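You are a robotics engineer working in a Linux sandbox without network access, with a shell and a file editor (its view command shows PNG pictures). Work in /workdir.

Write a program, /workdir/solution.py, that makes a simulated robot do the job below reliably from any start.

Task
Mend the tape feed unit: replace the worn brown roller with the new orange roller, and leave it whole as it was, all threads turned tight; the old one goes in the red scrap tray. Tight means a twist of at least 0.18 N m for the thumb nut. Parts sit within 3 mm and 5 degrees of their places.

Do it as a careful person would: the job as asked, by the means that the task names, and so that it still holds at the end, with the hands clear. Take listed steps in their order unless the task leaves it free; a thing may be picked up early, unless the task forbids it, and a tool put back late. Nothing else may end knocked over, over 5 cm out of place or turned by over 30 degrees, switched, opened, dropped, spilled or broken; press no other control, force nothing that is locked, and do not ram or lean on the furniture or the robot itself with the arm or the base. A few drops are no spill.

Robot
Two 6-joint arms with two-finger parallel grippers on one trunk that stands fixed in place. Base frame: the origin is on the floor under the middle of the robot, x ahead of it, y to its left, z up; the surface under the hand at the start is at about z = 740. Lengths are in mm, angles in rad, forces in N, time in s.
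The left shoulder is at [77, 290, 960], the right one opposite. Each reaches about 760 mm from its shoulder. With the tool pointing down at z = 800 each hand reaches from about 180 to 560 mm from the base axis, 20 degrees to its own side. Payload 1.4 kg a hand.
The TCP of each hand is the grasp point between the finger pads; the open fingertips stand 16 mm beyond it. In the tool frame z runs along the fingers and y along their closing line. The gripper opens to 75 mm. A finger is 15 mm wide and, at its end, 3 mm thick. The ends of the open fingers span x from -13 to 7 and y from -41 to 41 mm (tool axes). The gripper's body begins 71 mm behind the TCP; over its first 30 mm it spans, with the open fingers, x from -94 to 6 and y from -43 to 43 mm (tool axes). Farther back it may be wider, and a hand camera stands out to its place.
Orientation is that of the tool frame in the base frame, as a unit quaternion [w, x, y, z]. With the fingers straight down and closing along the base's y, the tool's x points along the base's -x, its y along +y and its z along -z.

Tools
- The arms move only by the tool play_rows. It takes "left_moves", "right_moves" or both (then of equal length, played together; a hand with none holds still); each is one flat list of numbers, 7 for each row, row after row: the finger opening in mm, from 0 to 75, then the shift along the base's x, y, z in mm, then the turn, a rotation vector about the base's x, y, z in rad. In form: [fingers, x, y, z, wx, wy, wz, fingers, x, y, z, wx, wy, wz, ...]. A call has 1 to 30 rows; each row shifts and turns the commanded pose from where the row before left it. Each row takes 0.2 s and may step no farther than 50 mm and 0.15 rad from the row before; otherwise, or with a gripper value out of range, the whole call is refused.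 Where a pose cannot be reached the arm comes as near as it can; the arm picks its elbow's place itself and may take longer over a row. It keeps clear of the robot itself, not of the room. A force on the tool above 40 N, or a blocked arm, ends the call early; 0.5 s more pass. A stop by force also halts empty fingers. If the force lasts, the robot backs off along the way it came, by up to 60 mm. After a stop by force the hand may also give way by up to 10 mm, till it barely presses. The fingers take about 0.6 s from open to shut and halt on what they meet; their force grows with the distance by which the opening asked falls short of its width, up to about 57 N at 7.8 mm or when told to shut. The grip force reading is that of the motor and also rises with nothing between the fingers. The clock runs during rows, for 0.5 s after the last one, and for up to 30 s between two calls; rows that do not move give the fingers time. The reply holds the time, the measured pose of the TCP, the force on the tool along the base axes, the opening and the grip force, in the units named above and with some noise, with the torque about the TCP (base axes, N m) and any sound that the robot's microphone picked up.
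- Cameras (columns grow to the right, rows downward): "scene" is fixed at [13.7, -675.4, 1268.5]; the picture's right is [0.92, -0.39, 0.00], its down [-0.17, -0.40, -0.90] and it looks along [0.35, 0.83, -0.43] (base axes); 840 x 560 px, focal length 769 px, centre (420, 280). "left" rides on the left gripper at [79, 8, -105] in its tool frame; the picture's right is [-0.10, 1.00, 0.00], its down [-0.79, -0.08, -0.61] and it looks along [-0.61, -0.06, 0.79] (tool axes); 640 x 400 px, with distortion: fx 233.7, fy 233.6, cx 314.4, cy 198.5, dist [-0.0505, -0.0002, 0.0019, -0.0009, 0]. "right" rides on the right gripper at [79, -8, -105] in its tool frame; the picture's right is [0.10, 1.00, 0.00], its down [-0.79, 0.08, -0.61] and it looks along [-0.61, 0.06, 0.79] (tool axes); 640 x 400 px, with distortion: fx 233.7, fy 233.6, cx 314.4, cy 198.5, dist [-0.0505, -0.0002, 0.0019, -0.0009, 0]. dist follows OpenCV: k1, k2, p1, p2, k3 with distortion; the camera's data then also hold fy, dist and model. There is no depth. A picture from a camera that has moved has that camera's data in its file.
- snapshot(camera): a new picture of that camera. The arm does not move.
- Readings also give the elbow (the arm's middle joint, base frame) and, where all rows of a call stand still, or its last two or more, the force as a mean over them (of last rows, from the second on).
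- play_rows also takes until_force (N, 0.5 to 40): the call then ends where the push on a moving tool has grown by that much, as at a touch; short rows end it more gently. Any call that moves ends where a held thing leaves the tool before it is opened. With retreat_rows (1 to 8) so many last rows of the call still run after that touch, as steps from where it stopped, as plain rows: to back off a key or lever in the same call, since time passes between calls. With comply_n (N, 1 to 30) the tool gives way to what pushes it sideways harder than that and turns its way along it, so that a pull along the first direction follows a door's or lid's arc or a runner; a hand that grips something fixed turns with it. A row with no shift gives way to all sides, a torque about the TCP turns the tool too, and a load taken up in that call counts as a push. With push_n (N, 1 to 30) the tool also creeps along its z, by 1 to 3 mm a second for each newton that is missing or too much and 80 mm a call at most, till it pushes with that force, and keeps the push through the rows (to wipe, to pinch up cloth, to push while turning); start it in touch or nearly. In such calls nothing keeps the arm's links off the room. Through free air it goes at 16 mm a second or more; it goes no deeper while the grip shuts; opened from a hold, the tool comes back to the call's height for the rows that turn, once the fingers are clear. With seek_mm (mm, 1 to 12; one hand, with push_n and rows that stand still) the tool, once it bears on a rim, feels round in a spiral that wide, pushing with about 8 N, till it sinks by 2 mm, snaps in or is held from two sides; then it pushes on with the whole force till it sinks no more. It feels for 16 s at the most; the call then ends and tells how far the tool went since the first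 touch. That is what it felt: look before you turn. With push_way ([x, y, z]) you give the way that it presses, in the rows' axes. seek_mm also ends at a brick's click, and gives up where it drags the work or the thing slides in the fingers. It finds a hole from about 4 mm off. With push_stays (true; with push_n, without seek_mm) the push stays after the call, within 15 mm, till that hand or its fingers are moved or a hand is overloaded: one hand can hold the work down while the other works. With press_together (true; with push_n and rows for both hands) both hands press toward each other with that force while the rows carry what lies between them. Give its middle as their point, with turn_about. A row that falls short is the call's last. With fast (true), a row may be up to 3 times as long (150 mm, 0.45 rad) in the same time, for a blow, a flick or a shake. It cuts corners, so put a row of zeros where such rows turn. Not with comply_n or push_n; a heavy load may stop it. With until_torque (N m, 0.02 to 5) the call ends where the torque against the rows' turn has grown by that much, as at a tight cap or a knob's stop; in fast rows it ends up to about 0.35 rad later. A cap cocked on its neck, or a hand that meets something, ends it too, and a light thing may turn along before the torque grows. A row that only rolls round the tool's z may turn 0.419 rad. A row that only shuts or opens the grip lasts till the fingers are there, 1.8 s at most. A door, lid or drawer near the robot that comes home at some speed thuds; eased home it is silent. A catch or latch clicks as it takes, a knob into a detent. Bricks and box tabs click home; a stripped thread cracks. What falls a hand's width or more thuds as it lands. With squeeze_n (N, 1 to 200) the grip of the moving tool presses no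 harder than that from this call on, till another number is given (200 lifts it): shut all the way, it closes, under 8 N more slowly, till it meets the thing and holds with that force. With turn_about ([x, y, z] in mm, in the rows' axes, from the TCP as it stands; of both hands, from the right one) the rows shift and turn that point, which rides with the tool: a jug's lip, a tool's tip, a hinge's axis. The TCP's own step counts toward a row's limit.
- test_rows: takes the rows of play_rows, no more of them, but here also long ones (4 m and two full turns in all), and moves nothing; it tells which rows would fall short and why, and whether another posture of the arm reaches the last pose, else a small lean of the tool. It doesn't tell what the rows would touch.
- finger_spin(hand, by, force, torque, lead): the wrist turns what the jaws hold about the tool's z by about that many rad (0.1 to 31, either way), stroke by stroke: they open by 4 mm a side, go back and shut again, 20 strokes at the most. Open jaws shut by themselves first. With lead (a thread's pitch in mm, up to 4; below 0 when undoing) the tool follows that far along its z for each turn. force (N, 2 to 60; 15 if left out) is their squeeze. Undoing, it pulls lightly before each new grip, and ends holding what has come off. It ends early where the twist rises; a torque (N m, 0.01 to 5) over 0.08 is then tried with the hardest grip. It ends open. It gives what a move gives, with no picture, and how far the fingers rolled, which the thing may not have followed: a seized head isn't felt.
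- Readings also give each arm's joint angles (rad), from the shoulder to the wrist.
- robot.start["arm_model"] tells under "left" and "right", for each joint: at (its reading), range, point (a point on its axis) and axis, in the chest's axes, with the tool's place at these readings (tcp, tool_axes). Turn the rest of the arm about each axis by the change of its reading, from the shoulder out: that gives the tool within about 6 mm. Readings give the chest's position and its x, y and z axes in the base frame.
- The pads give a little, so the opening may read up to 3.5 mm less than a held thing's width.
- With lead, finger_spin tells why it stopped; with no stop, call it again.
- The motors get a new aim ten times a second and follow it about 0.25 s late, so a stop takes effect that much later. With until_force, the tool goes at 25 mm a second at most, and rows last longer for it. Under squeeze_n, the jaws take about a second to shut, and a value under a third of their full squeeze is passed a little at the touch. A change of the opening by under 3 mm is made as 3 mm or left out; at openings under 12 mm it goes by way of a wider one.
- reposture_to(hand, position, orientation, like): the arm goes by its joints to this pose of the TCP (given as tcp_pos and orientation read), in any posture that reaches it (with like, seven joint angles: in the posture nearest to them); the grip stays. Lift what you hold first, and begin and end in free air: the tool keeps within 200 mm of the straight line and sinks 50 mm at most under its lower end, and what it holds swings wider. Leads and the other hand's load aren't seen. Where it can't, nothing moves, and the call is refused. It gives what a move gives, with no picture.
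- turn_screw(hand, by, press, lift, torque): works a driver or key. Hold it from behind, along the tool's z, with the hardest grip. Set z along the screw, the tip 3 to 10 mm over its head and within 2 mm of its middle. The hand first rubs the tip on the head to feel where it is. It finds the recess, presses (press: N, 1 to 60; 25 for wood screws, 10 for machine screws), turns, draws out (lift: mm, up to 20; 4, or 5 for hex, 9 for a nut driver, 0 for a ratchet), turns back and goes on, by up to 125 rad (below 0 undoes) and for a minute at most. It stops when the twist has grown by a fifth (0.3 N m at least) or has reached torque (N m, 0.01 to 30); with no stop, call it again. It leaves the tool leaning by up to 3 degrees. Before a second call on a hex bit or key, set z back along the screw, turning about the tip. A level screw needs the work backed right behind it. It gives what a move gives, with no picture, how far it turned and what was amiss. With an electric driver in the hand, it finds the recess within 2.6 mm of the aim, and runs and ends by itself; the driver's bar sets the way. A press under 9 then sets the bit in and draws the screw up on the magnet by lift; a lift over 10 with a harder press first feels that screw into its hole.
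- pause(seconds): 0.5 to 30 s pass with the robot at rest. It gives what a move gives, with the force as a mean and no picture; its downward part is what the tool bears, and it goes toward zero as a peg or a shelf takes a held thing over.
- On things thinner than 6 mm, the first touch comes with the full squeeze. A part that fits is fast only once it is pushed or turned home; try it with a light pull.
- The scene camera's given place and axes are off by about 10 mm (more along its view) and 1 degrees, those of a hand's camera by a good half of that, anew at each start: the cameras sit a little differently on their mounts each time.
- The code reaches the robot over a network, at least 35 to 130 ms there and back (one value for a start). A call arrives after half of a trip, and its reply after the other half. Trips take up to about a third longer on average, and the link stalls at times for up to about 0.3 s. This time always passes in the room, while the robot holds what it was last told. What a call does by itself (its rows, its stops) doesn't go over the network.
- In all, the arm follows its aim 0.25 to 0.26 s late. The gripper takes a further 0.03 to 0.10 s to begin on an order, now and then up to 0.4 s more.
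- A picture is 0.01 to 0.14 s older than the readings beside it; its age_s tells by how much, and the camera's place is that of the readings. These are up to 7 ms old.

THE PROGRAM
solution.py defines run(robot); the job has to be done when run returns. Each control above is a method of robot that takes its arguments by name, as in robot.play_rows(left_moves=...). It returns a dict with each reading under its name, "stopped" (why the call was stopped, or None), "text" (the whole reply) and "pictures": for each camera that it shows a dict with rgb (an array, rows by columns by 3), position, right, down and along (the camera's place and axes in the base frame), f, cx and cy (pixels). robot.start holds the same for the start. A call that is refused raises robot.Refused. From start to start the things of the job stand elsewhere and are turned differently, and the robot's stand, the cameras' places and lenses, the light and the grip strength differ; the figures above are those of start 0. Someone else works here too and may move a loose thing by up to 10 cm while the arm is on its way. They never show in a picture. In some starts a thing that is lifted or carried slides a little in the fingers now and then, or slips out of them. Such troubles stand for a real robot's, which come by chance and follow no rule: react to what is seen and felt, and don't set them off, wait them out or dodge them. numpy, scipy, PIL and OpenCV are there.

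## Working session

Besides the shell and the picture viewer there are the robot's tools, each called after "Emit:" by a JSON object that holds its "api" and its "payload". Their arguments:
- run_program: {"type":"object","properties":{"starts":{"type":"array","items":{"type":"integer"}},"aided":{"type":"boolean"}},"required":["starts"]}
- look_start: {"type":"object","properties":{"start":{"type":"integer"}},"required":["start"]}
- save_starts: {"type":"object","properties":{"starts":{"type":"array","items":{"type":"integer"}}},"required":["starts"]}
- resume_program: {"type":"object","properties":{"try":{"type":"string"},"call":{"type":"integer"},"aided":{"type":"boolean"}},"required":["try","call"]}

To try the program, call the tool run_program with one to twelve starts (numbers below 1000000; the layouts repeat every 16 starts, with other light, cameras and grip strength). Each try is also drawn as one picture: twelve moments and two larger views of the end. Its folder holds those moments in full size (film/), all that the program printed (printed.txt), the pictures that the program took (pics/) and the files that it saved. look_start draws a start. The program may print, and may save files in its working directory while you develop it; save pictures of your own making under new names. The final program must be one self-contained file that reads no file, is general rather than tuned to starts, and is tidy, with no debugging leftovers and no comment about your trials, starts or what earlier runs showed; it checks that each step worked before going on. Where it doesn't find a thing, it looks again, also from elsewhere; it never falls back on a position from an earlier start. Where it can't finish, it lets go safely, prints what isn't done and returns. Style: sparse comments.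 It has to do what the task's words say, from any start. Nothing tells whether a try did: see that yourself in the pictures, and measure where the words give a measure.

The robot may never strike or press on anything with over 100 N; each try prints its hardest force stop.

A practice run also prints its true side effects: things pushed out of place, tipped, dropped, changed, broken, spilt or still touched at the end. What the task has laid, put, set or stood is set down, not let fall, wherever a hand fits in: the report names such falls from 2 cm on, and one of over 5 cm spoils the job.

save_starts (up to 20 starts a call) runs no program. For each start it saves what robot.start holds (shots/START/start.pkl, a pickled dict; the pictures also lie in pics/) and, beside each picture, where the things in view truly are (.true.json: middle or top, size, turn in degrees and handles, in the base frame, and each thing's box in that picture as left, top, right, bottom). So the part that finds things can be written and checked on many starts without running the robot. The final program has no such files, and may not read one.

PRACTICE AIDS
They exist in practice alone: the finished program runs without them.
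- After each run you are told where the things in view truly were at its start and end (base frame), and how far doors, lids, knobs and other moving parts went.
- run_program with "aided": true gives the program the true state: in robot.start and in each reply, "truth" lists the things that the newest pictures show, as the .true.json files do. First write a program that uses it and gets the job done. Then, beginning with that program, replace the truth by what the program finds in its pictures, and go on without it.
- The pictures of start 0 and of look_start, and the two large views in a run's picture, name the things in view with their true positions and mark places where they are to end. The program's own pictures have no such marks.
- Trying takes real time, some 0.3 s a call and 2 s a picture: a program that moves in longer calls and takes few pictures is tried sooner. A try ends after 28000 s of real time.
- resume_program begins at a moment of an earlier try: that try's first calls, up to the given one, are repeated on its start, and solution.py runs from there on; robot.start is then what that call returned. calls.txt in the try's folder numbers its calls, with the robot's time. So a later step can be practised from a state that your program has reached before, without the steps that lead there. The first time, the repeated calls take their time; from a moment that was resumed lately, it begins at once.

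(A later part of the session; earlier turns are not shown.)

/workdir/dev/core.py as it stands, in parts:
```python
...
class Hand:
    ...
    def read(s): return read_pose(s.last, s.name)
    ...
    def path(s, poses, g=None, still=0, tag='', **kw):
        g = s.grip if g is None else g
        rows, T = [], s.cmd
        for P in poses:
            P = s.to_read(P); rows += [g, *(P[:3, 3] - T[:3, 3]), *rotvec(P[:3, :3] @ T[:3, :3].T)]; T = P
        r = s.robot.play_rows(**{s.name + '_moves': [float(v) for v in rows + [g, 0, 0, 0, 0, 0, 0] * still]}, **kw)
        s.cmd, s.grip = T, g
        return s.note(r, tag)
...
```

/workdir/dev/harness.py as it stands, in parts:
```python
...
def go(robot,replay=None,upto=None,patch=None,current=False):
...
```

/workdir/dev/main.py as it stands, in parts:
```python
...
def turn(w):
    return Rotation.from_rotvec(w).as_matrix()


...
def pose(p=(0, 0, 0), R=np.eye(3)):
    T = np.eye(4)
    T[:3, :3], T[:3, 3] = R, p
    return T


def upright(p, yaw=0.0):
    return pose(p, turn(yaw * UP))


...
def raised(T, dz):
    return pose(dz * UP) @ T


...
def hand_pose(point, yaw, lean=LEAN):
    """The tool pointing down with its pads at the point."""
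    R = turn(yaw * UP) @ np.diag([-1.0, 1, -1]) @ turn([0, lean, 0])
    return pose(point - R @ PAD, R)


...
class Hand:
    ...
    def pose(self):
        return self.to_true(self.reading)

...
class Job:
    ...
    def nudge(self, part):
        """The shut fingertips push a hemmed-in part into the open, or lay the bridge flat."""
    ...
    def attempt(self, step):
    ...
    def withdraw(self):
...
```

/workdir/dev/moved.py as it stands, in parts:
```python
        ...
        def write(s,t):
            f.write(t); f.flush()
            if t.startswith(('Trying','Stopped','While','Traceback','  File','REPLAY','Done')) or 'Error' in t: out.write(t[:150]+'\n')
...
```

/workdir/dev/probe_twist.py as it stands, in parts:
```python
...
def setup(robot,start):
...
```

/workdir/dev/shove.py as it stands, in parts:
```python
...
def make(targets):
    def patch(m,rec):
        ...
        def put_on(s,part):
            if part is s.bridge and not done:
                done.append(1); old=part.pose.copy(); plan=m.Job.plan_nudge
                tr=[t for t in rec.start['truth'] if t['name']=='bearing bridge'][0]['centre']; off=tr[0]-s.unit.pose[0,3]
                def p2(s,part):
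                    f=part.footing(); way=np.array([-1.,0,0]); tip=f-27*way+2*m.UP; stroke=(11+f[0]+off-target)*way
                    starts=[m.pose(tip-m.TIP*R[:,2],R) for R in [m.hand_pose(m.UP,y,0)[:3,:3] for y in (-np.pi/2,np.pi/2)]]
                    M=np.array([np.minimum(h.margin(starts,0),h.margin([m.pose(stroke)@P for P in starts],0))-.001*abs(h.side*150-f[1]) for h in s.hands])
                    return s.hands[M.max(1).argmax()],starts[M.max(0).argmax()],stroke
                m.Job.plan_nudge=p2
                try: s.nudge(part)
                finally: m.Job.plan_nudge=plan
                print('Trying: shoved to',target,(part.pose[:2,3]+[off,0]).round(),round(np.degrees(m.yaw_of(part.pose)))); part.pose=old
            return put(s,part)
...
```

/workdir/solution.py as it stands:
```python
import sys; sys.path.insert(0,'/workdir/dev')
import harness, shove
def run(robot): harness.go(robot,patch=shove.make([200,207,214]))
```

Emit:
{"api": "run_program", "payload": {"starts": [194,207,208,195,196,203], "aided": true}}

```text
start 194: the program ran to its end; ended at 640 s after 410 calls; force stops 0; side effects: none; picture: runs/059_start194/film.png
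truly, at the start (base frame, mm): blue pinch roller middle [367.0, 47.0, 794.0], turned -90.0 degrees; orange roller middle [226.0, 15.0, 751.0], turned 153.0 degrees; bearing bridge middle [367.0, 63.0, 814.0], turned -90.0 degrees; thumb nut middle [367.0, 125.0, 826.0], turned -90.0 degrees; thumb nut middle [367.0, 1.0, 826.0], turned -90.0 degrees; worn brown roller middle [367.0, 80.0, 791.0], turned -90.0 degrees; red scrap tray inside top [417.0, 363.0, 744.0], turned -87.0 degrees; red scrap tray middle [417.0, 363.0, 757.0], turned -87.0 degrees; leaflet middle [660.0, -12.0, 873.0], turned -86.0 degrees
truly, at the end (base frame, mm): blue pinch roller middle [367.0, 47.0, 794.0], turned -90.0 degrees; orange roller middle [367.0, 80.0, 791.0], turned 138.0 degrees; bearing bridge middle [367.0, 63.0, 814.0], turned -90.0 degrees; thumb nut middle [367.0, 125.0, 826.0], turned 73.0 degrees; thumb nut middle [367.0, 1.0, 826.0], turned 46.0 degrees; worn brown roller middle [423.0, 366.0, 755.0], turned -76.0 degrees; red scrap tray inside top [417.0, 363.0, 744.0], turned -87.0 degrees; red scrap tray middle [417.0, 363.0, 757.0], turned -87.0 degrees
Trying: shoved to

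start 207: the program ran to its end; ended at 588 s after 373 calls; force stops 0; side effects: none; picture: runs/059_start207/film.png
truly, at the start (base frame, mm): blue pinch roller middle [367.0, 47.0, 794.0], turned -90.0 degrees; orange roller middle [215.0, 18.0, 751.0], turned -36.0 degrees; bearing bridge middle [367.0, 63.0, 814.0], turned -90.0 degrees; thumb nut middle [367.0, 125.0, 826.0], turned -90.0 degrees; thumb nut middle [367.0, 1.0, 826.0], turned -90.0 degrees; worn brown roller middle [367.0, 80.0, 791.0], turned -90.0 degrees; red scrap tray inside top [417.0, 363.0, 744.0], turned -87.0 degrees; red scrap tray middle [417.0, 363.0, 757.0], turned -87.0 degrees; leaflet middle [656.0, 37.0, 873.0], turned -79.0 degrees
truly, at the end (base frame, mm): blue pinch roller middle [367.0, 47.0, 794.0], turned -90.0 degrees; orange roller middle [367.0, 80.0, 791.0], turned -51.0 degrees; bearing bridge middle [367.0, 63.0, 814.0], turned -90.0 degrees; thumb nut middle [367.0, 125.0, 826.0], turned 72.0 degrees; thumb nut middle [367.0, 1.0, 826.0], turned -83.0 degrees; worn brown roller middle [414.0, 373.0, 755.0], turned -74.0 degrees; red scrap tray inside top [417.0, 363.0, 744.0], turned -87.0 degrees; red scrap tray middle [417.0, 363.0, 757.0], turned -87.0 degrees
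Trying: shoved to

start 208: the program ran to its end; ended at 637 s after 366 calls; force stops 0; side effects: none; picture: runs/059_start208/film.png
truly, at the start (base frame, mm): blue pinch roller middle [367.0, -53.0, 794.0], turned -90.0 degrees; orange roller middle [273.0, 4.0, 751.0], turned 21.0 degrees; bearing bridge middle [367.0, -37.0, 814.0], turned -90.0 degrees; thumb nut middle [367.0, 25.0, 826.0], turned -90.0 degrees; thumb nut middle [367.0, -99.0, 826.0], turned -90.0 degrees; worn brown roller middle [367.0, -20.0, 791.0], turned -90.0 degrees; red scrap tray inside top [417.0, 263.0, 744.0], turned -87.0 degrees; red scrap tray middle [417.0, 263.0, 757.0], turned -87.0 degrees; leaflet middle [566.0, -110.0, 873.0], turned -94.0 degrees
truly, at the end (base frame, mm): blue pinch roller middle [367.0, -53.0, 794.0], turned -90.0 degrees; orange roller middle [367.0, -20.0, 791.0], turned 20.0 degrees; bearing bridge middle [367.0, -37.0, 814.0], turned -90.0 degrees; thumb nut middle [367.0, 25.0, 826.0], turned -90.0 degrees; thumb nut middle [367.0, -99.0, 826.0], turned 141.0 degrees; worn brown roller middle [415.0, 269.0, 755.0], turned -90.0 degrees; red scrap tray inside top [417.0, 263.0, 744.0], turned -87.0 degrees; red scrap tray middle [417.0, 263.0, 757.0], turned -87.0 degrees; leaflet middle [566.0, -110.0, 873.0], turned -94.0 degrees
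Trying: shoved to

start 195: the program ran to its end; ended at 639 s after 386 calls; force stops 0; side effects: none; picture: runs/059_start195/film.png
truly, at the start (base frame, mm): blue pinch roller middle [367.0, -103.0, 794.0], turned -90.0 degrees; orange roller middle [237.0, -138.0, 751.0], turned 128.0 degrees; bearing bridge middle [367.0, -87.0, 814.0], turned -90.0 degrees; thumb nut middle [367.0, -25.0, 826.0], turned -90.0 degrees; thumb nut middle [367.0, -149.0, 826.0], turned -90.0 degrees; worn brown roller middle [367.0, -70.0, 791.0], turned -90.0 degrees; red scrap tray inside top [417.0, 213.0, 744.0], turned -87.0 degrees; red scrap tray middle [417.0, 213.0, 757.0], turned -87.0 degrees; leaflet middle [648.0, -213.0, 873.0], turned -97.0 degrees
truly, at the end (base frame, mm): blue pinch roller middle [367.0, -103.0, 794.0], turned -90.0 degrees; orange roller middle [367.0, -70.0, 791.0], turned 125.0 degrees; bearing bridge middle [367.0, -87.0, 814.0], turned -90.0 degrees; thumb nut middle [367.0, -25.0, 826.0], turned -147.0 degrees; thumb nut middle [367.0, -149.0, 826.0], turned -35.0 degrees; worn brown roller middle [418.0, 210.0, 755.0], turned -91.0 degrees; red scrap tray inside top [417.0, 213.0, 744.0], turned -87.0 degrees; red scrap tray middle [417.0, 213.0, 757.0], turned -87.0 degrees; leaflet middle [648.0, -213.0, 873.0], turned -97.0 degrees
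Trying: shoved to
Trying again: the bridge has slid in the fingers.
Trying again: the thumb nut slipped out of the fingers.

start 196: the program ran to its end; ended at 582 s after 367 calls; force stops 0; side effects: none; picture: runs/059_start196/film.png
truly, at the start (base frame, mm): blue pinch roller middle [367.0, -3.0, 794.0], turned -90.0 degrees; orange roller middle [284.0, -74.0, 751.0], turned -79.0 degrees; bearing bridge middle [367.0, 13.0, 814.0], turned -90.0 degrees; thumb nut middle [367.0, 75.0, 826.0], turned -90.0 degrees; thumb nut middle [367.0, -49.0, 826.0], turned -90.0 degrees; worn brown roller middle [367.0, 30.0, 791.0], turned -90.0 degrees; red scrap tray inside top [417.0, 313.0, 744.0], turned -87.0 degrees; red scrap tray middle [417.0, 313.0, 757.0], turned -87.0 degrees; leaflet middle [659.0, 129.0, 873.0], turned -88.0 degrees
truly, at the end (base frame, mm): blue pinch roller middle [367.0, -3.0, 794.0], turned -90.0 degrees; orange roller middle [367.0, 30.0, 791.0], turned -18.0 degrees; bearing bridge middle [367.0, 13.0, 814.0], turned -90.0 degrees; thumb nut middle [367.0, 75.0, 826.0], turned -86.0 degrees; thumb nut middle [367.0, -49.0, 826.0], turned -41.0 degrees; worn brown roller middle [422.0, 315.0, 755.0], turned -90.0 degrees; red scrap tray inside top [417.0, 313.0, 744.0], turned -87.0 degrees; red scrap tray middle [417.0, 313.0, 757.0], turned -87.0 degrees
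Trying: shoved to

start 203: the program ran to its end; ended at 560 s after 348 calls; force stops 0; side effects: none; picture: runs/059_start203/film.png
truly, at the start (base frame, mm): blue pinch roller middle [367.0, -53.0, 794.0], turned -90.0 degrees; orange roller middle [290.0, -173.0, 751.0], turned 109.0 degrees; bearing bridge middle [367.0, -37.0, 814.0], turned -90.0 degrees; thumb nut middle [367.0, 25.0, 826.0], turned -90.0 degrees; thumb nut middle [367.0, -99.0, 826.0], turned -90.0 degrees; worn brown roller middle [367.0, -20.0, 791.0], turned -90.0 degrees; red scrap tray inside top [417.0, 263.0, 744.0], turned -87.0 degrees; leaflet middle [542.0, -140.0, 873.0], turned -96.0 degrees; red scrap tray middle [417.0, 263.0, 757.0], turned -87.0 degrees
truly, at the end (base frame, mm): blue pinch roller middle [367.0, -53.0, 794.0], turned -90.0 degrees; orange roller middle [367.0, -20.0, 791.0], turned 136.0 degrees; bearing bridge middle [367.0, -37.0, 814.0], turned -90.0 degrees; thumb nut middle [367.0, 25.0, 826.0], turned 84.0 degrees; thumb nut middle [367.0, -99.0, 826.0], turned -6.0 degrees; worn brown roller middle [415.0, 262.0, 755.0], turned -90.0 degrees; red scrap tray inside top [417.0, 263.0, 744.0], turned -87.0 degrees; red scrap tray middle [417.0, 263.0, 757.0], turned -87.0 degrees; leaflet middle [542.0, -140.0, 873.0], turned -96.0 degrees
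Trying: shoved to
```

```bash
cd /workdir; cp dev/main.py dev/main_059.py; cp dev/main.py solution.py; cat > dev/t75.py <<'E'
import sys,glob,re
for f in sorted(glob.glob(f'/workdir/runs/{sys.argv[1]}_*/details.txt')):
    on=False; t=f[14:26]; by=''
    for l in open(f):
        if 'shoved' in l: on=True; t+=' '+l[8:].strip()+':'
        if 'Done: put the bridge' in l: on=False
        if not on: continue
        if ' look ' in l: by=l.split()[2].split('<')[0]; si='s' if 'sighted True' in l else ''
        g=re.search(r'spot bridge True .*\[([^\[\]]*)\] err \[(.*?)\]',l)
        if g:
            p=[float(v) for v in g[1].split()]; e=[float(v) for v in g[2].split()]
            t+=' %s%s(%.0f,%.0f e%.0f,%.0f)'%(by[0],si,367+p[0]-e[0],p[1]-e[1],e[0],e[1])
        if 'Trying again' in l: t+=' !'+l[14:40]
        if ' shut<' in l: t+=' SHUT'
    print(t)
E
python3 dev/t75.py 059
```

```text
059_start194 shoved to 200 [221. 161.] 180: fs(222,94 e-1,0) ns(222,94 e1,0) ns(222,94 e1,0) fs(222,94 e1,-0) f(222,94 e5,0) cs(222,94 e-2,1) SHUT fs(268,64 e-0,-0) fs(268,64 e-0,-1) cs(268,64 e-2,0) SHUT
059_start195 shoved to 214 [231.  -1.] 179: fs(231,86 e-1,-1) fs(231,86 e-1,-0) c(231,86 e-3,-1) SHUT !the bridge has slid in the fs(262,-2 e1,0) fs(262,-2 e1,0) c(262,-2 e-1,0) SHUT
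059_start196 shoved to 200 [220.  72.] -1: fs(219,60 e-0,-1) fs(219,60 e-1,-1) c(219,60 e-5,-1) SHUT fs(265,46 e-0,0) fs(265,46 e-0,0) cs(265,46 e-2,2) SHUT
059_start203 shoved to 200 [215. -18.] -1: fs(214,14 e1,-0) fs(214,14 e2,-1) cs(214,14 e1,0) SHUT
059_start207 shoved to 200 [228. 150.] -1: fs(228,92 e-1,-1) fs(228,92 e-2,2) cs(228,92 e-1,1) SHUT
059_start208 shoved to 214 [ 216. -133.] 0: fs(217,-102 e-1,-2) n(217,-102 e-3,-4) n(217,-102 e-4,-3) f(245,-100 e-3,-6) fs(245,-100 e-2,-3) cs(245,-100 e-5,-5) SHUT
```

```bash
cd /workdir; python3 - <<'E'
s=open('dev/shove.py').read()
s=s.replace("def p2(s,part):","slant=[0.]\n                def p2(s,part):")
s=s.replace("stroke=(11+f[0]+off-target)*way","stroke=(14+f[0]+off-(target if slant[0] else 228))*way")
s=s.replace("for R in [m.hand_pose(","for R in [m.turn([0,slant[0],0])@m.hand_pose(")
s=s.replace("try: s.nudge(part)","try: s.nudge(part); slant[0]=.45; s.nudge(part)")
open('dev/shove.py','w').write(s)
E
cat >> dev/probe_twist.py <<'E'
def unstick(robot,start):
    m,r,job=setup(robot,start); print('out',job.hands[0].pose()[:3,3].round())
    U=job.unit.pose; job.tray.pose=U@m.pose((50,300,-40))
    for n,p in zip(job.nuts,((-35,-150,-40),(-29,150,-40))): n.mounted=False; n.pose=U@m.pose(p)
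    job.new.seat=job.new.pose=job.worn.seat; job.new.entry=job.worn.entry; job.new.mounted=True
    job.worn.mounted=False; job.worn.pose=m.raised(job.tray.pose,4)
    job.bridge.mounted=False; job.bridge.pose=U@m.upright((-152,66,-40),.1)
    job.attempt(lambda:job.put_on(job.bridge)); job.withdraw()
E
cat > solution.py <<'E'
import sys; sys.path.insert(0,'/workdir/dev')
import probe_twist
def run(robot): probe_twist.unstick(robot,322)
E
```

```text
(no output)
```

Emit:
{"api": "save_starts", "payload": {"starts": [322]}}

```text
shots/322: start.pkl, pics/000_scene.true.json, pics/000_right.true.json, pics/000_left.true.json
```

Emit:
{"api": "resume_program", "payload": {"try": "053_start322", "call": 242}}

```text
start 322: the program ran to its end; ended at 447 s after 73 calls; force stops 0; side effects: none; picture: runs/061_start322/film.png
truly, at the start (base frame, mm): blue pinch roller middle [367.0, 47.0, 794.0], turned -90.0 degrees; orange roller middle [226.0, 15.0, 751.0], turned 153.0 degrees; bearing bridge middle [367.0, 63.0, 814.0], turned -90.0 degrees; thumb nut middle [367.0, 125.0, 826.0], turned -90.0 degrees; thumb nut middle [367.0, 1.0, 826.0], turned -90.0 degrees; worn brown roller middle [367.0, 80.0, 791.0], turned -90.0 degrees; red scrap tray inside top [417.0, 363.0, 744.0], turned -87.0 degrees; red scrap tray middle [417.0, 363.0, 757.0], turned -87.0 degrees; leaflet middle [660.0, -12.0, 873.0], turned -86.0 degrees
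truly, at the end (base frame, mm): blue pinch roller middle [367.0, 47.0, 794.0], turned -90.0 degrees; orange roller middle [367.0, 80.0, 791.0], turned -166.0 degrees; bearing bridge middle [367.0, 63.0, 814.0], turned -90.0 degrees; thumb nut middle [338.0, 213.0, 748.0], turned 83.0 degrees; thumb nut middle [332.0, -87.0, 748.0], turned -128.0 degrees; worn brown roller middle [420.0, 367.0, 755.0], turned -76.0 degrees; red scrap tray inside top [417.0, 363.0, 744.0], turned -87.0 degrees; red scrap tray middle [417.0, 363.0, 757.0], turned -87.0 degrees
out [297. 381. 981.]
```

```bash
cd /workdir; cat > solution.py <<'E'
import sys; sys.path.insert(0,'/workdir/dev')
import harness, shove
def run(robot): harness.go(robot,patch=shove.make([190,196,202,208]))
E
```

```text
(no output)
```

Emit:
{"api": "run_program", "payload": {"starts": [210,223,224,211,212,219], "aided": true}}

```text
start 210: the program ran to its end; ended at 606 s after 380 calls; force stops 0; side effects: none; picture: runs/062_start210/film.png
truly, at the start (base frame, mm): blue pinch roller middle [367.0, 47.0, 794.0], turned -90.0 degrees; orange roller middle [226.0, 15.0, 751.0], turned 153.0 degrees; bearing bridge middle [367.0, 63.0, 814.0], turned -90.0 degrees; thumb nut middle [367.0, 125.0, 826.0], turned -90.0 degrees; thumb nut middle [367.0, 1.0, 826.0], turned -90.0 degrees; worn brown roller middle [367.0, 80.0, 791.0], turned -90.0 degrees; red scrap tray inside top [417.0, 363.0, 744.0], turned -87.0 degrees; red scrap tray middle [417.0, 363.0, 757.0], turned -87.0 degrees; leaflet middle [660.0, -12.0, 873.0], turned -86.0 degrees
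truly, at the end (base frame, mm): blue pinch roller middle [367.0, 47.0, 794.0], turned -90.0 degrees; orange roller middle [367.0, 80.0, 791.0], turned 154.0 degrees; bearing bridge middle [367.0, 63.0, 814.0], turned -90.0 degrees; thumb nut middle [367.0, 125.0, 826.0], turned 68.0 degrees; thumb nut middle [367.0, 1.0, 826.0], turned -6.0 degrees; worn brown roller middle [421.0, 367.0, 755.0], turned -76.0 degrees; red scrap tray inside top [417.0, 363.0, 744.0], turned -87.0 degrees; red scrap tray middle [417.0, 363.0, 757.0], turned -87.0 degrees
Trying: shoved to

start 223: the program ran to its end; ended at 597 s after 384 calls; force stops 0; side effects: none; picture: runs/062_start223/film.png
truly, at the start (base frame, mm): blue pinch roller middle [367.0, 47.0, 794.0], turned -90.0 degrees; orange roller middle [215.0, 18.0, 751.0], turned -36.0 degrees; bearing bridge middle [367.0, 63.0, 814.0], turned -90.0 degrees; thumb nut middle [367.0, 125.0, 826.0], turned -90.0 degrees; thumb nut middle [367.0, 1.0, 826.0], turned -90.0 degrees; worn brown roller middle [367.0, 80.0, 791.0], turned -90.0 degrees; red scrap tray inside top [417.0, 363.0, 744.0], turned -87.0 degrees; red scrap tray middle [417.0, 363.0, 757.0], turned -87.0 degrees; leaflet middle [656.0, 37.0, 873.0], turned -79.0 degrees
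truly, at the end (base frame, mm): blue pinch roller middle [367.0, 47.0, 794.0], turned -90.0 degrees; orange roller middle [367.0, 80.0, 791.0], turned -77.0 degrees; bearing bridge middle [367.0, 63.0, 814.0], turned -90.0 degrees; thumb nut middle [367.0, 125.0, 826.0], turned 67.0 degrees; thumb nut middle [367.0, 1.0, 826.0], turned -91.0 degrees; worn brown roller middle [414.0, 375.0, 755.0], turned -74.0 degrees; red scrap tray inside top [417.0, 363.0, 744.0], turned -87.0 degrees; red scrap tray middle [417.0, 363.0, 757.0], turned -87.0 degrees
Trying again: the orange roller does not show from close by.
Trying: shoved to

start 224: the program ran to its end; ended at 586 s after 356 calls; force stops 0; side effects: none; picture: runs/062_start224/film.png
truly, at the start (base frame, mm): blue pinch roller middle [367.0, -53.0, 794.0], turned -90.0 degrees; orange roller middle [273.0, 4.0, 751.0], turned 21.0 degrees; bearing bridge middle [367.0, -37.0, 814.0], turned -90.0 degrees; thumb nut middle [367.0, 25.0, 826.0], turned -90.0 degrees; thumb nut middle [367.0, -99.0, 826.0], turned -90.0 degrees; worn brown roller middle [367.0, -20.0, 791.0], turned -90.0 degrees; red scrap tray inside top [417.0, 263.0, 744.0], turned -87.0 degrees; red scrap tray middle [417.0, 263.0, 757.0], turned -87.0 degrees; leaflet middle [566.0, -110.0, 873.0], turned -94.0 degrees
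truly, at the end (base frame, mm): blue pinch roller middle [367.0, -53.0, 794.0], turned -90.0 degrees; orange roller middle [367.0, -20.0, 791.0], turned 21.0 degrees; bearing bridge middle [367.0, -37.0, 814.0], turned -90.0 degrees; thumb nut middle [367.0, 25.0, 826.0], turned -88.0 degrees; thumb nut middle [367.0, -99.0, 826.0], turned 86.0 degrees; worn brown roller middle [419.0, 265.0, 755.0], turned -90.0 degrees; red scrap tray inside top [417.0, 263.0, 744.0], turned -87.0 degrees; red scrap tray middle [417.0, 263.0, 757.0], turned -87.0 degrees; leaflet middle [566.0, -110.0, 873.0], turned -94.0 degrees
Trying: shoved to

start 211: the program ran to its end; ended at 187 s after 84 calls; force stops 0; side effects: feed nut1 on the floor; picture: runs/062_start211/film.png
truly, at the start (base frame, mm): blue pinch roller middle [367.0, -103.0, 794.0], turned -90.0 degrees; orange roller middle [237.0, -138.0, 751.0], turned 128.0 degrees; bearing bridge middle [367.0, -87.0, 814.0], turned -90.0 degrees; thumb nut middle [367.0, -25.0, 826.0], turned -90.0 degrees; thumb nut middle [367.0, -149.0, 826.0], turned -90.0 degrees; worn brown roller middle [367.0, -70.0, 791.0], turned -90.0 degrees; red scrap tray inside top [417.0, 213.0, 744.0], turned -87.0 degrees; red scrap tray middle [417.0, 213.0, 757.0], turned -87.0 degrees; leaflet middle [648.0, -213.0, 873.0], turned -97.0 degrees
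truly, at the end (base frame, mm): blue pinch roller middle [367.0, -103.0, 794.0], turned -90.0 degrees; orange roller middle [237.0, -138.0, 751.0], turned 128.0 degrees; bearing bridge middle [367.0, -87.0, 814.0], turned -90.0 degrees; thumb nut middle [367.0, -25.0, 826.0], turned -90.0 degrees; thumb nut middle [-588.0, -1128.0, 8.0], turned 136.0 degrees; worn brown roller middle [367.0, -70.0, 791.0], turned -90.0 degrees; red scrap tray inside top [417.0, 213.0, 744.0], turned -87.0 degrees; red scrap tray middle [417.0, 213.0, 757.0], turned -87.0 degrees; leaflet middle [648.0, -213.0, 873.0], turned -97.0 degrees
Trying again: the thumb nut slipped out of the fingers.
Stopped, because the thumb nut is nowhere to be seen. Not done: take the first thumb nut off; take the second thumb nut off; take the bridge off; tell

start 212: the program ran to its end; ended at 588 s after 360 calls; force stops 0; side effects: none; picture: runs/062_start212/film.png
truly, at the start (base frame, mm): blue pinch roller middle [367.0, -3.0, 794.0], turned -90.0 degrees; orange roller middle [284.0, -73.0, 751.0], turned -79.0 degrees; bearing bridge middle [367.0, 13.0, 814.0], turned -90.0 degrees; thumb nut middle [367.0, 75.0, 826.0], turned -90.0 degrees; thumb nut middle [367.0, -49.0, 826.0], turned -90.0 degrees; worn brown roller middle [367.0, 30.0, 791.0], turned -90.0 degrees; red scrap tray inside top [417.0, 313.0, 744.0], turned -87.0 degrees; red scrap tray middle [417.0, 313.0, 757.0], turned -87.0 degrees; leaflet middle [658.0, 129.0, 873.0], turned -88.0 degrees
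truly, at the end (base frame, mm): blue pinch roller middle [367.0, -3.0, 794.0], turned -90.0 degrees; orange roller middle [367.0, 30.0, 791.0], turned -19.0 degrees; bearing bridge middle [367.0, 13.0, 814.0], turned -90.0 degrees; thumb nut middle [367.0, 75.0, 826.0], turned -88.0 degrees; thumb nut middle [367.0, -49.0, 826.0], turned -28.0 degrees; worn brown roller middle [421.0, 314.0, 755.0], turned -91.0 degrees; red scrap tray inside top [417.0, 313.0, 744.0], turned -87.0 degrees; red scrap tray middle [417.0, 313.0, 757.0], turned -87.0 degrees
Trying: shoved to

start 219: the program ran to its end; ended at 582 s after 366 calls; force stops 0; side effects: none; picture: runs/062_start219/film.png
truly, at the start (base frame, mm): blue pinch roller middle [367.0, -53.0, 794.0], turned -90.0 degrees; orange roller middle [290.0, -173.0, 751.0], turned 109.0 degrees; bearing bridge middle [367.0, -37.0, 814.0], turned -90.0 degrees; thumb nut middle [367.0, 25.0, 826.0], turned -90.0 degrees; thumb nut middle [367.0, -99.0, 826.0], turned -90.0 degrees; worn brown roller middle [367.0, -20.0, 791.0], turned -90.0 degrees; red scrap tray inside top [417.0, 263.0, 744.0], turned -87.0 degrees; red scrap tray middle [417.0, 263.0, 757.0], turned -87.0 degrees; leaflet middle [542.0, -140.0, 873.0], turned -96.0 degrees
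truly, at the end (base frame, mm): blue pinch roller middle [367.0, -53.0, 794.0], turned -90.0 degrees; orange roller middle [367.0, -20.0, 791.0], turned 138.0 degrees; bearing bridge middle [367.0, -37.0, 814.0], turned -90.0 degrees; thumb nut middle [367.0, 25.0, 826.0], turned -90.0 degrees; thumb nut middle [367.0, -99.0, 826.0], turned -1.0 degrees; worn brown roller middle [420.0, 259.0, 755.0], turned -90.0 degrees; red scrap tray inside top [417.0, 263.0, 744.0], turned -87.0 degrees; red scrap tray middle [417.0, 263.0, 757.0], turned -87.0 degrees; leaflet middle [542.0, -140.0, 873.0], turned -96.0 degrees
Trying: shoved to
```

```bash
cd /workdir; cp dev/main.py solution.py; python3 dev/t75.py 062; grep -B8 -A3 "slipped" runs/062_start211/details.txt | cut -c1-200; cat dev/t64.py | head -30; python3 dev/t64.py 2>&1 | tail -40 | cut -c1-170
```

```text
062_start210 shoved to 196 [247. 161.] 179: fs(247,92 e-1,-0) fs(247,92 e-1,1) cs(247,92 e-4,2) SHUT
062_start211
062_start212 shoved to 190 [240.  73.] 179: fs(239,62 e-1,1) c(239,62 e-3,0) SHUT
062_start219 shoved to 196 [238. -18.] -1: fs(238,14 e-0,-1) fs(238,14 e0,0) cs(238,14 e1,1) SHUT
062_start223 shoved to 190 [233. 153.] 180: fs(233,94 e-1,-0) fs(233,94 e-2,1) cs(233,94 e-2,1) SHUT
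062_start224 shoved to 196 [ 232. -135.] -179: fs(232,-104 e-2,-2) f(232,-104 e-2,-1) cs(232,-104 e-2,-2) SHUT
#34 76.9 r shut<unscrew pad [ 370.3 -148.4  833.4] yaw -85 F [0.9 0.1 0.4] tq -0.03 g 24.5  
#35 79.5 r unscrew<take_off pad [ 368.9 -146.9  835.4] yaw 135 F [ -7.2  -1.2 -14.8] tq -0.08 g 24.5  
#36 80.6 r pull<comes_free pad [ 369.1 -146.8  836.5] yaw 135 F [-10.8  -2.2 -25.6] tq -0.07 g 24.5  
#37 85.0 r shut<unscrew pad [ 369.7 -148.6  834.3] yaw -85 F [-4.  -3.4 -0.7] tq 0.02 g 24.5  
#38 87.6 r unscrew<take_off pad [ 370.6 -146.8  841.4] yaw 135 F [-4.6 -1.5 -0.4] tq -0.04 g 24.5  
#39 89.2 r pull<comes_free pad [ 369.2 -147.8  850.5] yaw 135 F [-1.8 -0.8 -3.2] tq 0.02 g 24.5  
#40 90.0 r move<unscrew pad [ 369.3 -148.7  862.3] yaw 135 F [-0.7 -0.5 -2.9] tq -0.01 g 24.5  
#41 92.6 r move<travel pad [ 358.9 -178.7  863. ] yaw 84 F [-0.2  0.  -0.7] tq 0.0 g 0.0 stopped in row 7 (right hand): the held thing left the tool; the commanded pose is now the measured one  heard:
Trying again: the thumb nut slipped out of the fingers.
#42 93.6 r release<recover pad [ 358.9 -178.7  863. ] yaw 84 F [-0.3  0.3  0. ] tq 0.0 g 40.0   heard: thud, thud, thud, thud
#43 94.4 r move<recover pad [ 358.7 -178.7  863.8] yaw 84 F [-0.9  0.3 -2. ] tq -0.01 g 40.0  
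#44 look find<recover unit 0.89(0.84)/0.78 sighted True shift [2.9 0.2 3.5] [-1.1  0.6 -0.1]
"""natural slips: where, and where the thing ended"""
import re,glob,numpy as np
n=0
for f in sorted(glob.glob('/workdir/runs/0[1-9]*/details.txt')):
    src=open(f.replace('details.txt','solution.py')).read()
    if 'drops' in src or 'moved' in src: continue
    lines=open(f).read().split('\n'); n+=1
    for i,l in enumerate(lines):
        if 'slipped' in l or 'has slid' in l:
            j=max(k for k in range(i) if 'shut<' in lines[k]); t0=float(lines[j].split()[1])
            p=[x for x in lines[:i] if ' pad ' in x][-1]
            nxt=[x for x in lines[i:] if re.match(r'\s+spot .* True',x)][:1]
            e=re.search(r'\[([^\]]*)\] err.*tilt (.*)',nxt[0]) if nxt else None
            print(f.split('/')[-2],l[18:42],lines[j].split()[3],'+%.1fs'%(float(p.split()[1])-t0),p.split()[3],re.search(r'pad (\[.*?\])',p).group(1),e.groups() if e else None)
print(n)
020_start32 thumb nut slipped out of shut<unscrew +6.6s move<travel [300.2 102.9 866.3] ('-79.9  93.2 -40.2', '0/180')
020_start33 bridge slipped out of th shut<pick +1.8s move<pick [267.1  12.  827.6] ('-192.7   -1.7  -36.9', '0/0')
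020_start38 bridge slipped out of th shut<pick +12.0s sink<put_on [408.6 -27.7 831.2] (' 0.   0.  30.2', '0/0')
022_start52 thumb nut slipped out of shut<pick +1.9s move<pick [ 331.1 -137.9  862.6] (' -49.3 -156.9  -29. ', '90/90')
022_start53 bridge has slid in the f shut<pick +5.4s move<travel [367.1 -87.5 865.5] ('-134.5  -92.   -36.5', '0/0')
022_start59 thumb nut slipped out of shut<unscrew +8.8s move<set_down [271.4 -73.9 779.8] ('-103.7  -54.8  -28.8', '90/90')
034_start118 thumb nut slipped out of shut<pick +4.2s move<travel [332.9  15.2 864.7] ('-140.3   38.1  -29.1', '90/90')
034_start122 thumb nut slipped out of shut<unscrew +6.9s move<travel [311.5   9.3 862.3] ('-117.2   98.7  -24.8', '180/180')
041_start124 thumb nut slipped out of shut<unscrew +8.0s move<set_down [ 360.1 -173.3  816.2] ('-104.7  -46.3  -40.2', '0/0')
041_start124 bridge slipped out of th shut<pick +4.1s move<pick [ 464.8 -132.2  863.4] ('-43.4  -0.3   1. ', '0/180')
041_start125 thumb nut slipped out of shut<pick +1.9s move<pick [357.4 -41.7 819.9] ('-106.6   41.1  -40. ', '0/0')
041_start127 thumb nut has slid in th shut<pick +7.1s move<travel [377.6 120.4 865. ] ('-103.9   32.5  -41. ', '0/0')
041_start132 bridge slipped out of th shut<pick +3.8s move<pick [364.2  10.5 863.3] (' 0.   0.  29.7', '0/0')
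042_start140 thumb nut slipped out of shut<unscrew +7.4s move<travel [355.2 -90.2 865.7] ('-91.4  36.  -40.6', '0/0')
042_start144 bridge has slid in the f shut<pick +6.4s move<travel [365.1 -28.3 865.8] ('-135.3   91.3  -39.7', '0/0')
042_start145 bridge slipped out of th shut<pick +4.8s move<travel [420.8 165.9 863.4] ('-62.5 111.3 -47.3', '0/180')
042_start146 bridge slipped out of th shut<pick +5.7s move<travel [345.6 193.8 864.8] ('-28.3  62.4  -1.5', '0/0')
042_start147 bridge slipped out of th shut<pick +1.6s move<pick [309.2 100.1 841.2] ('-66.7 187.  -41.4', '0/0')
043_start151 bridge slipped out of th shut<pick +3.8s move<pick [416.1  16.7 842. ] (' 0.   0.  29.6', '0/0')
043_start151 bridge has slid in the f shut<pick +5.3s move<travel [417.5  16.  866.2] ('-87.4 177.6 -42.1', '0/0')
043_start153 bridge slipped out of th shut<pick +8.8s move<set_down [308.8 155.7 758.3] ('-61.7 193.4 -41. ', '0/0')
043_start154 bridge has slid in the f shut<pick +5.3s move<travel [421.9 -36.9 863.7] ('-59.5 195.1 -42.7', '0/0')
043_start155 bridge has slid in the f shut<pick +6.1s move<travel [376.3 -30.9 865.9] ('-61.2 194.8 -41.2', '0/0')
043_start156 thumb nut slipped out of shut<unscrew +9.1s move<set_down [ 357.6 -176.8  771. ] ('-104.4  -48.   -40.7', '0/0')
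043_start159 thumb nut slipped out of shut<pick +1.4s move<pick [314.5 -74.9 830.5] (' -60.3 -135.   -39.8', '0/0')
044_start158 thumb nut slipped out of shut<pick +3.1s move<pick [ 441.5 -141.   864.6] (' -66.9 -217.5  -39.2', '0/0')
044_start164 thumb nut slipped out of shut<pick +3.9s move<travel [363.   74.6 864.3] None
045_start175 thumb nut slipped out of shut<unscrew +13.3s sink<set_down [344.7 -90.7 766. ] (' -31.9 -151.5  -41.1', '0/0')
045_start179 bridge slipped out of th shut<pick +6.1s move<travel [309.9   2.6 865. ] ('-138.    67.2  -39.2', '0/0')
056_start322 bridge slipped out of th shut<pick +5.3s move<travel [287.9 148.8 864.4] ('-49.8  43.9   2.1', '0/0')
056_start322 thumb nut slipped out of shut<pick +3.2s move<pick [328.5 -81.8 863.7] (' -26.9 -272.1  -38.3', '45/41')
059_start195 bridge has slid in the f shut<pick +5.0s move<travel [368.8 -86.2 865.7] ('-104.1   -1.2  -41.5', '0/0')
059_start195 thumb nut slipped out of shut<pick +2.3s move<pick [344.   67.8 837.4] ('-21.5 154.8 -44.1', '0/0')
062_start211 thumb nut slipped out of shut<unscrew +7.6s move<travel [ 358.9 -178.7  863. ] None
108
```

```bash
cd /workdir && cmp dev/main.py solution.py && echo same && wc -l solution.py && awk 'length>120' solution.py | wc -l && python -c "import ast;ast.parse(open('solution.py').read())" && grep -n "truth\|open(\|pickle\|imwrite" solution.py | head
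```

```text
same
1629 solution.py
0
```

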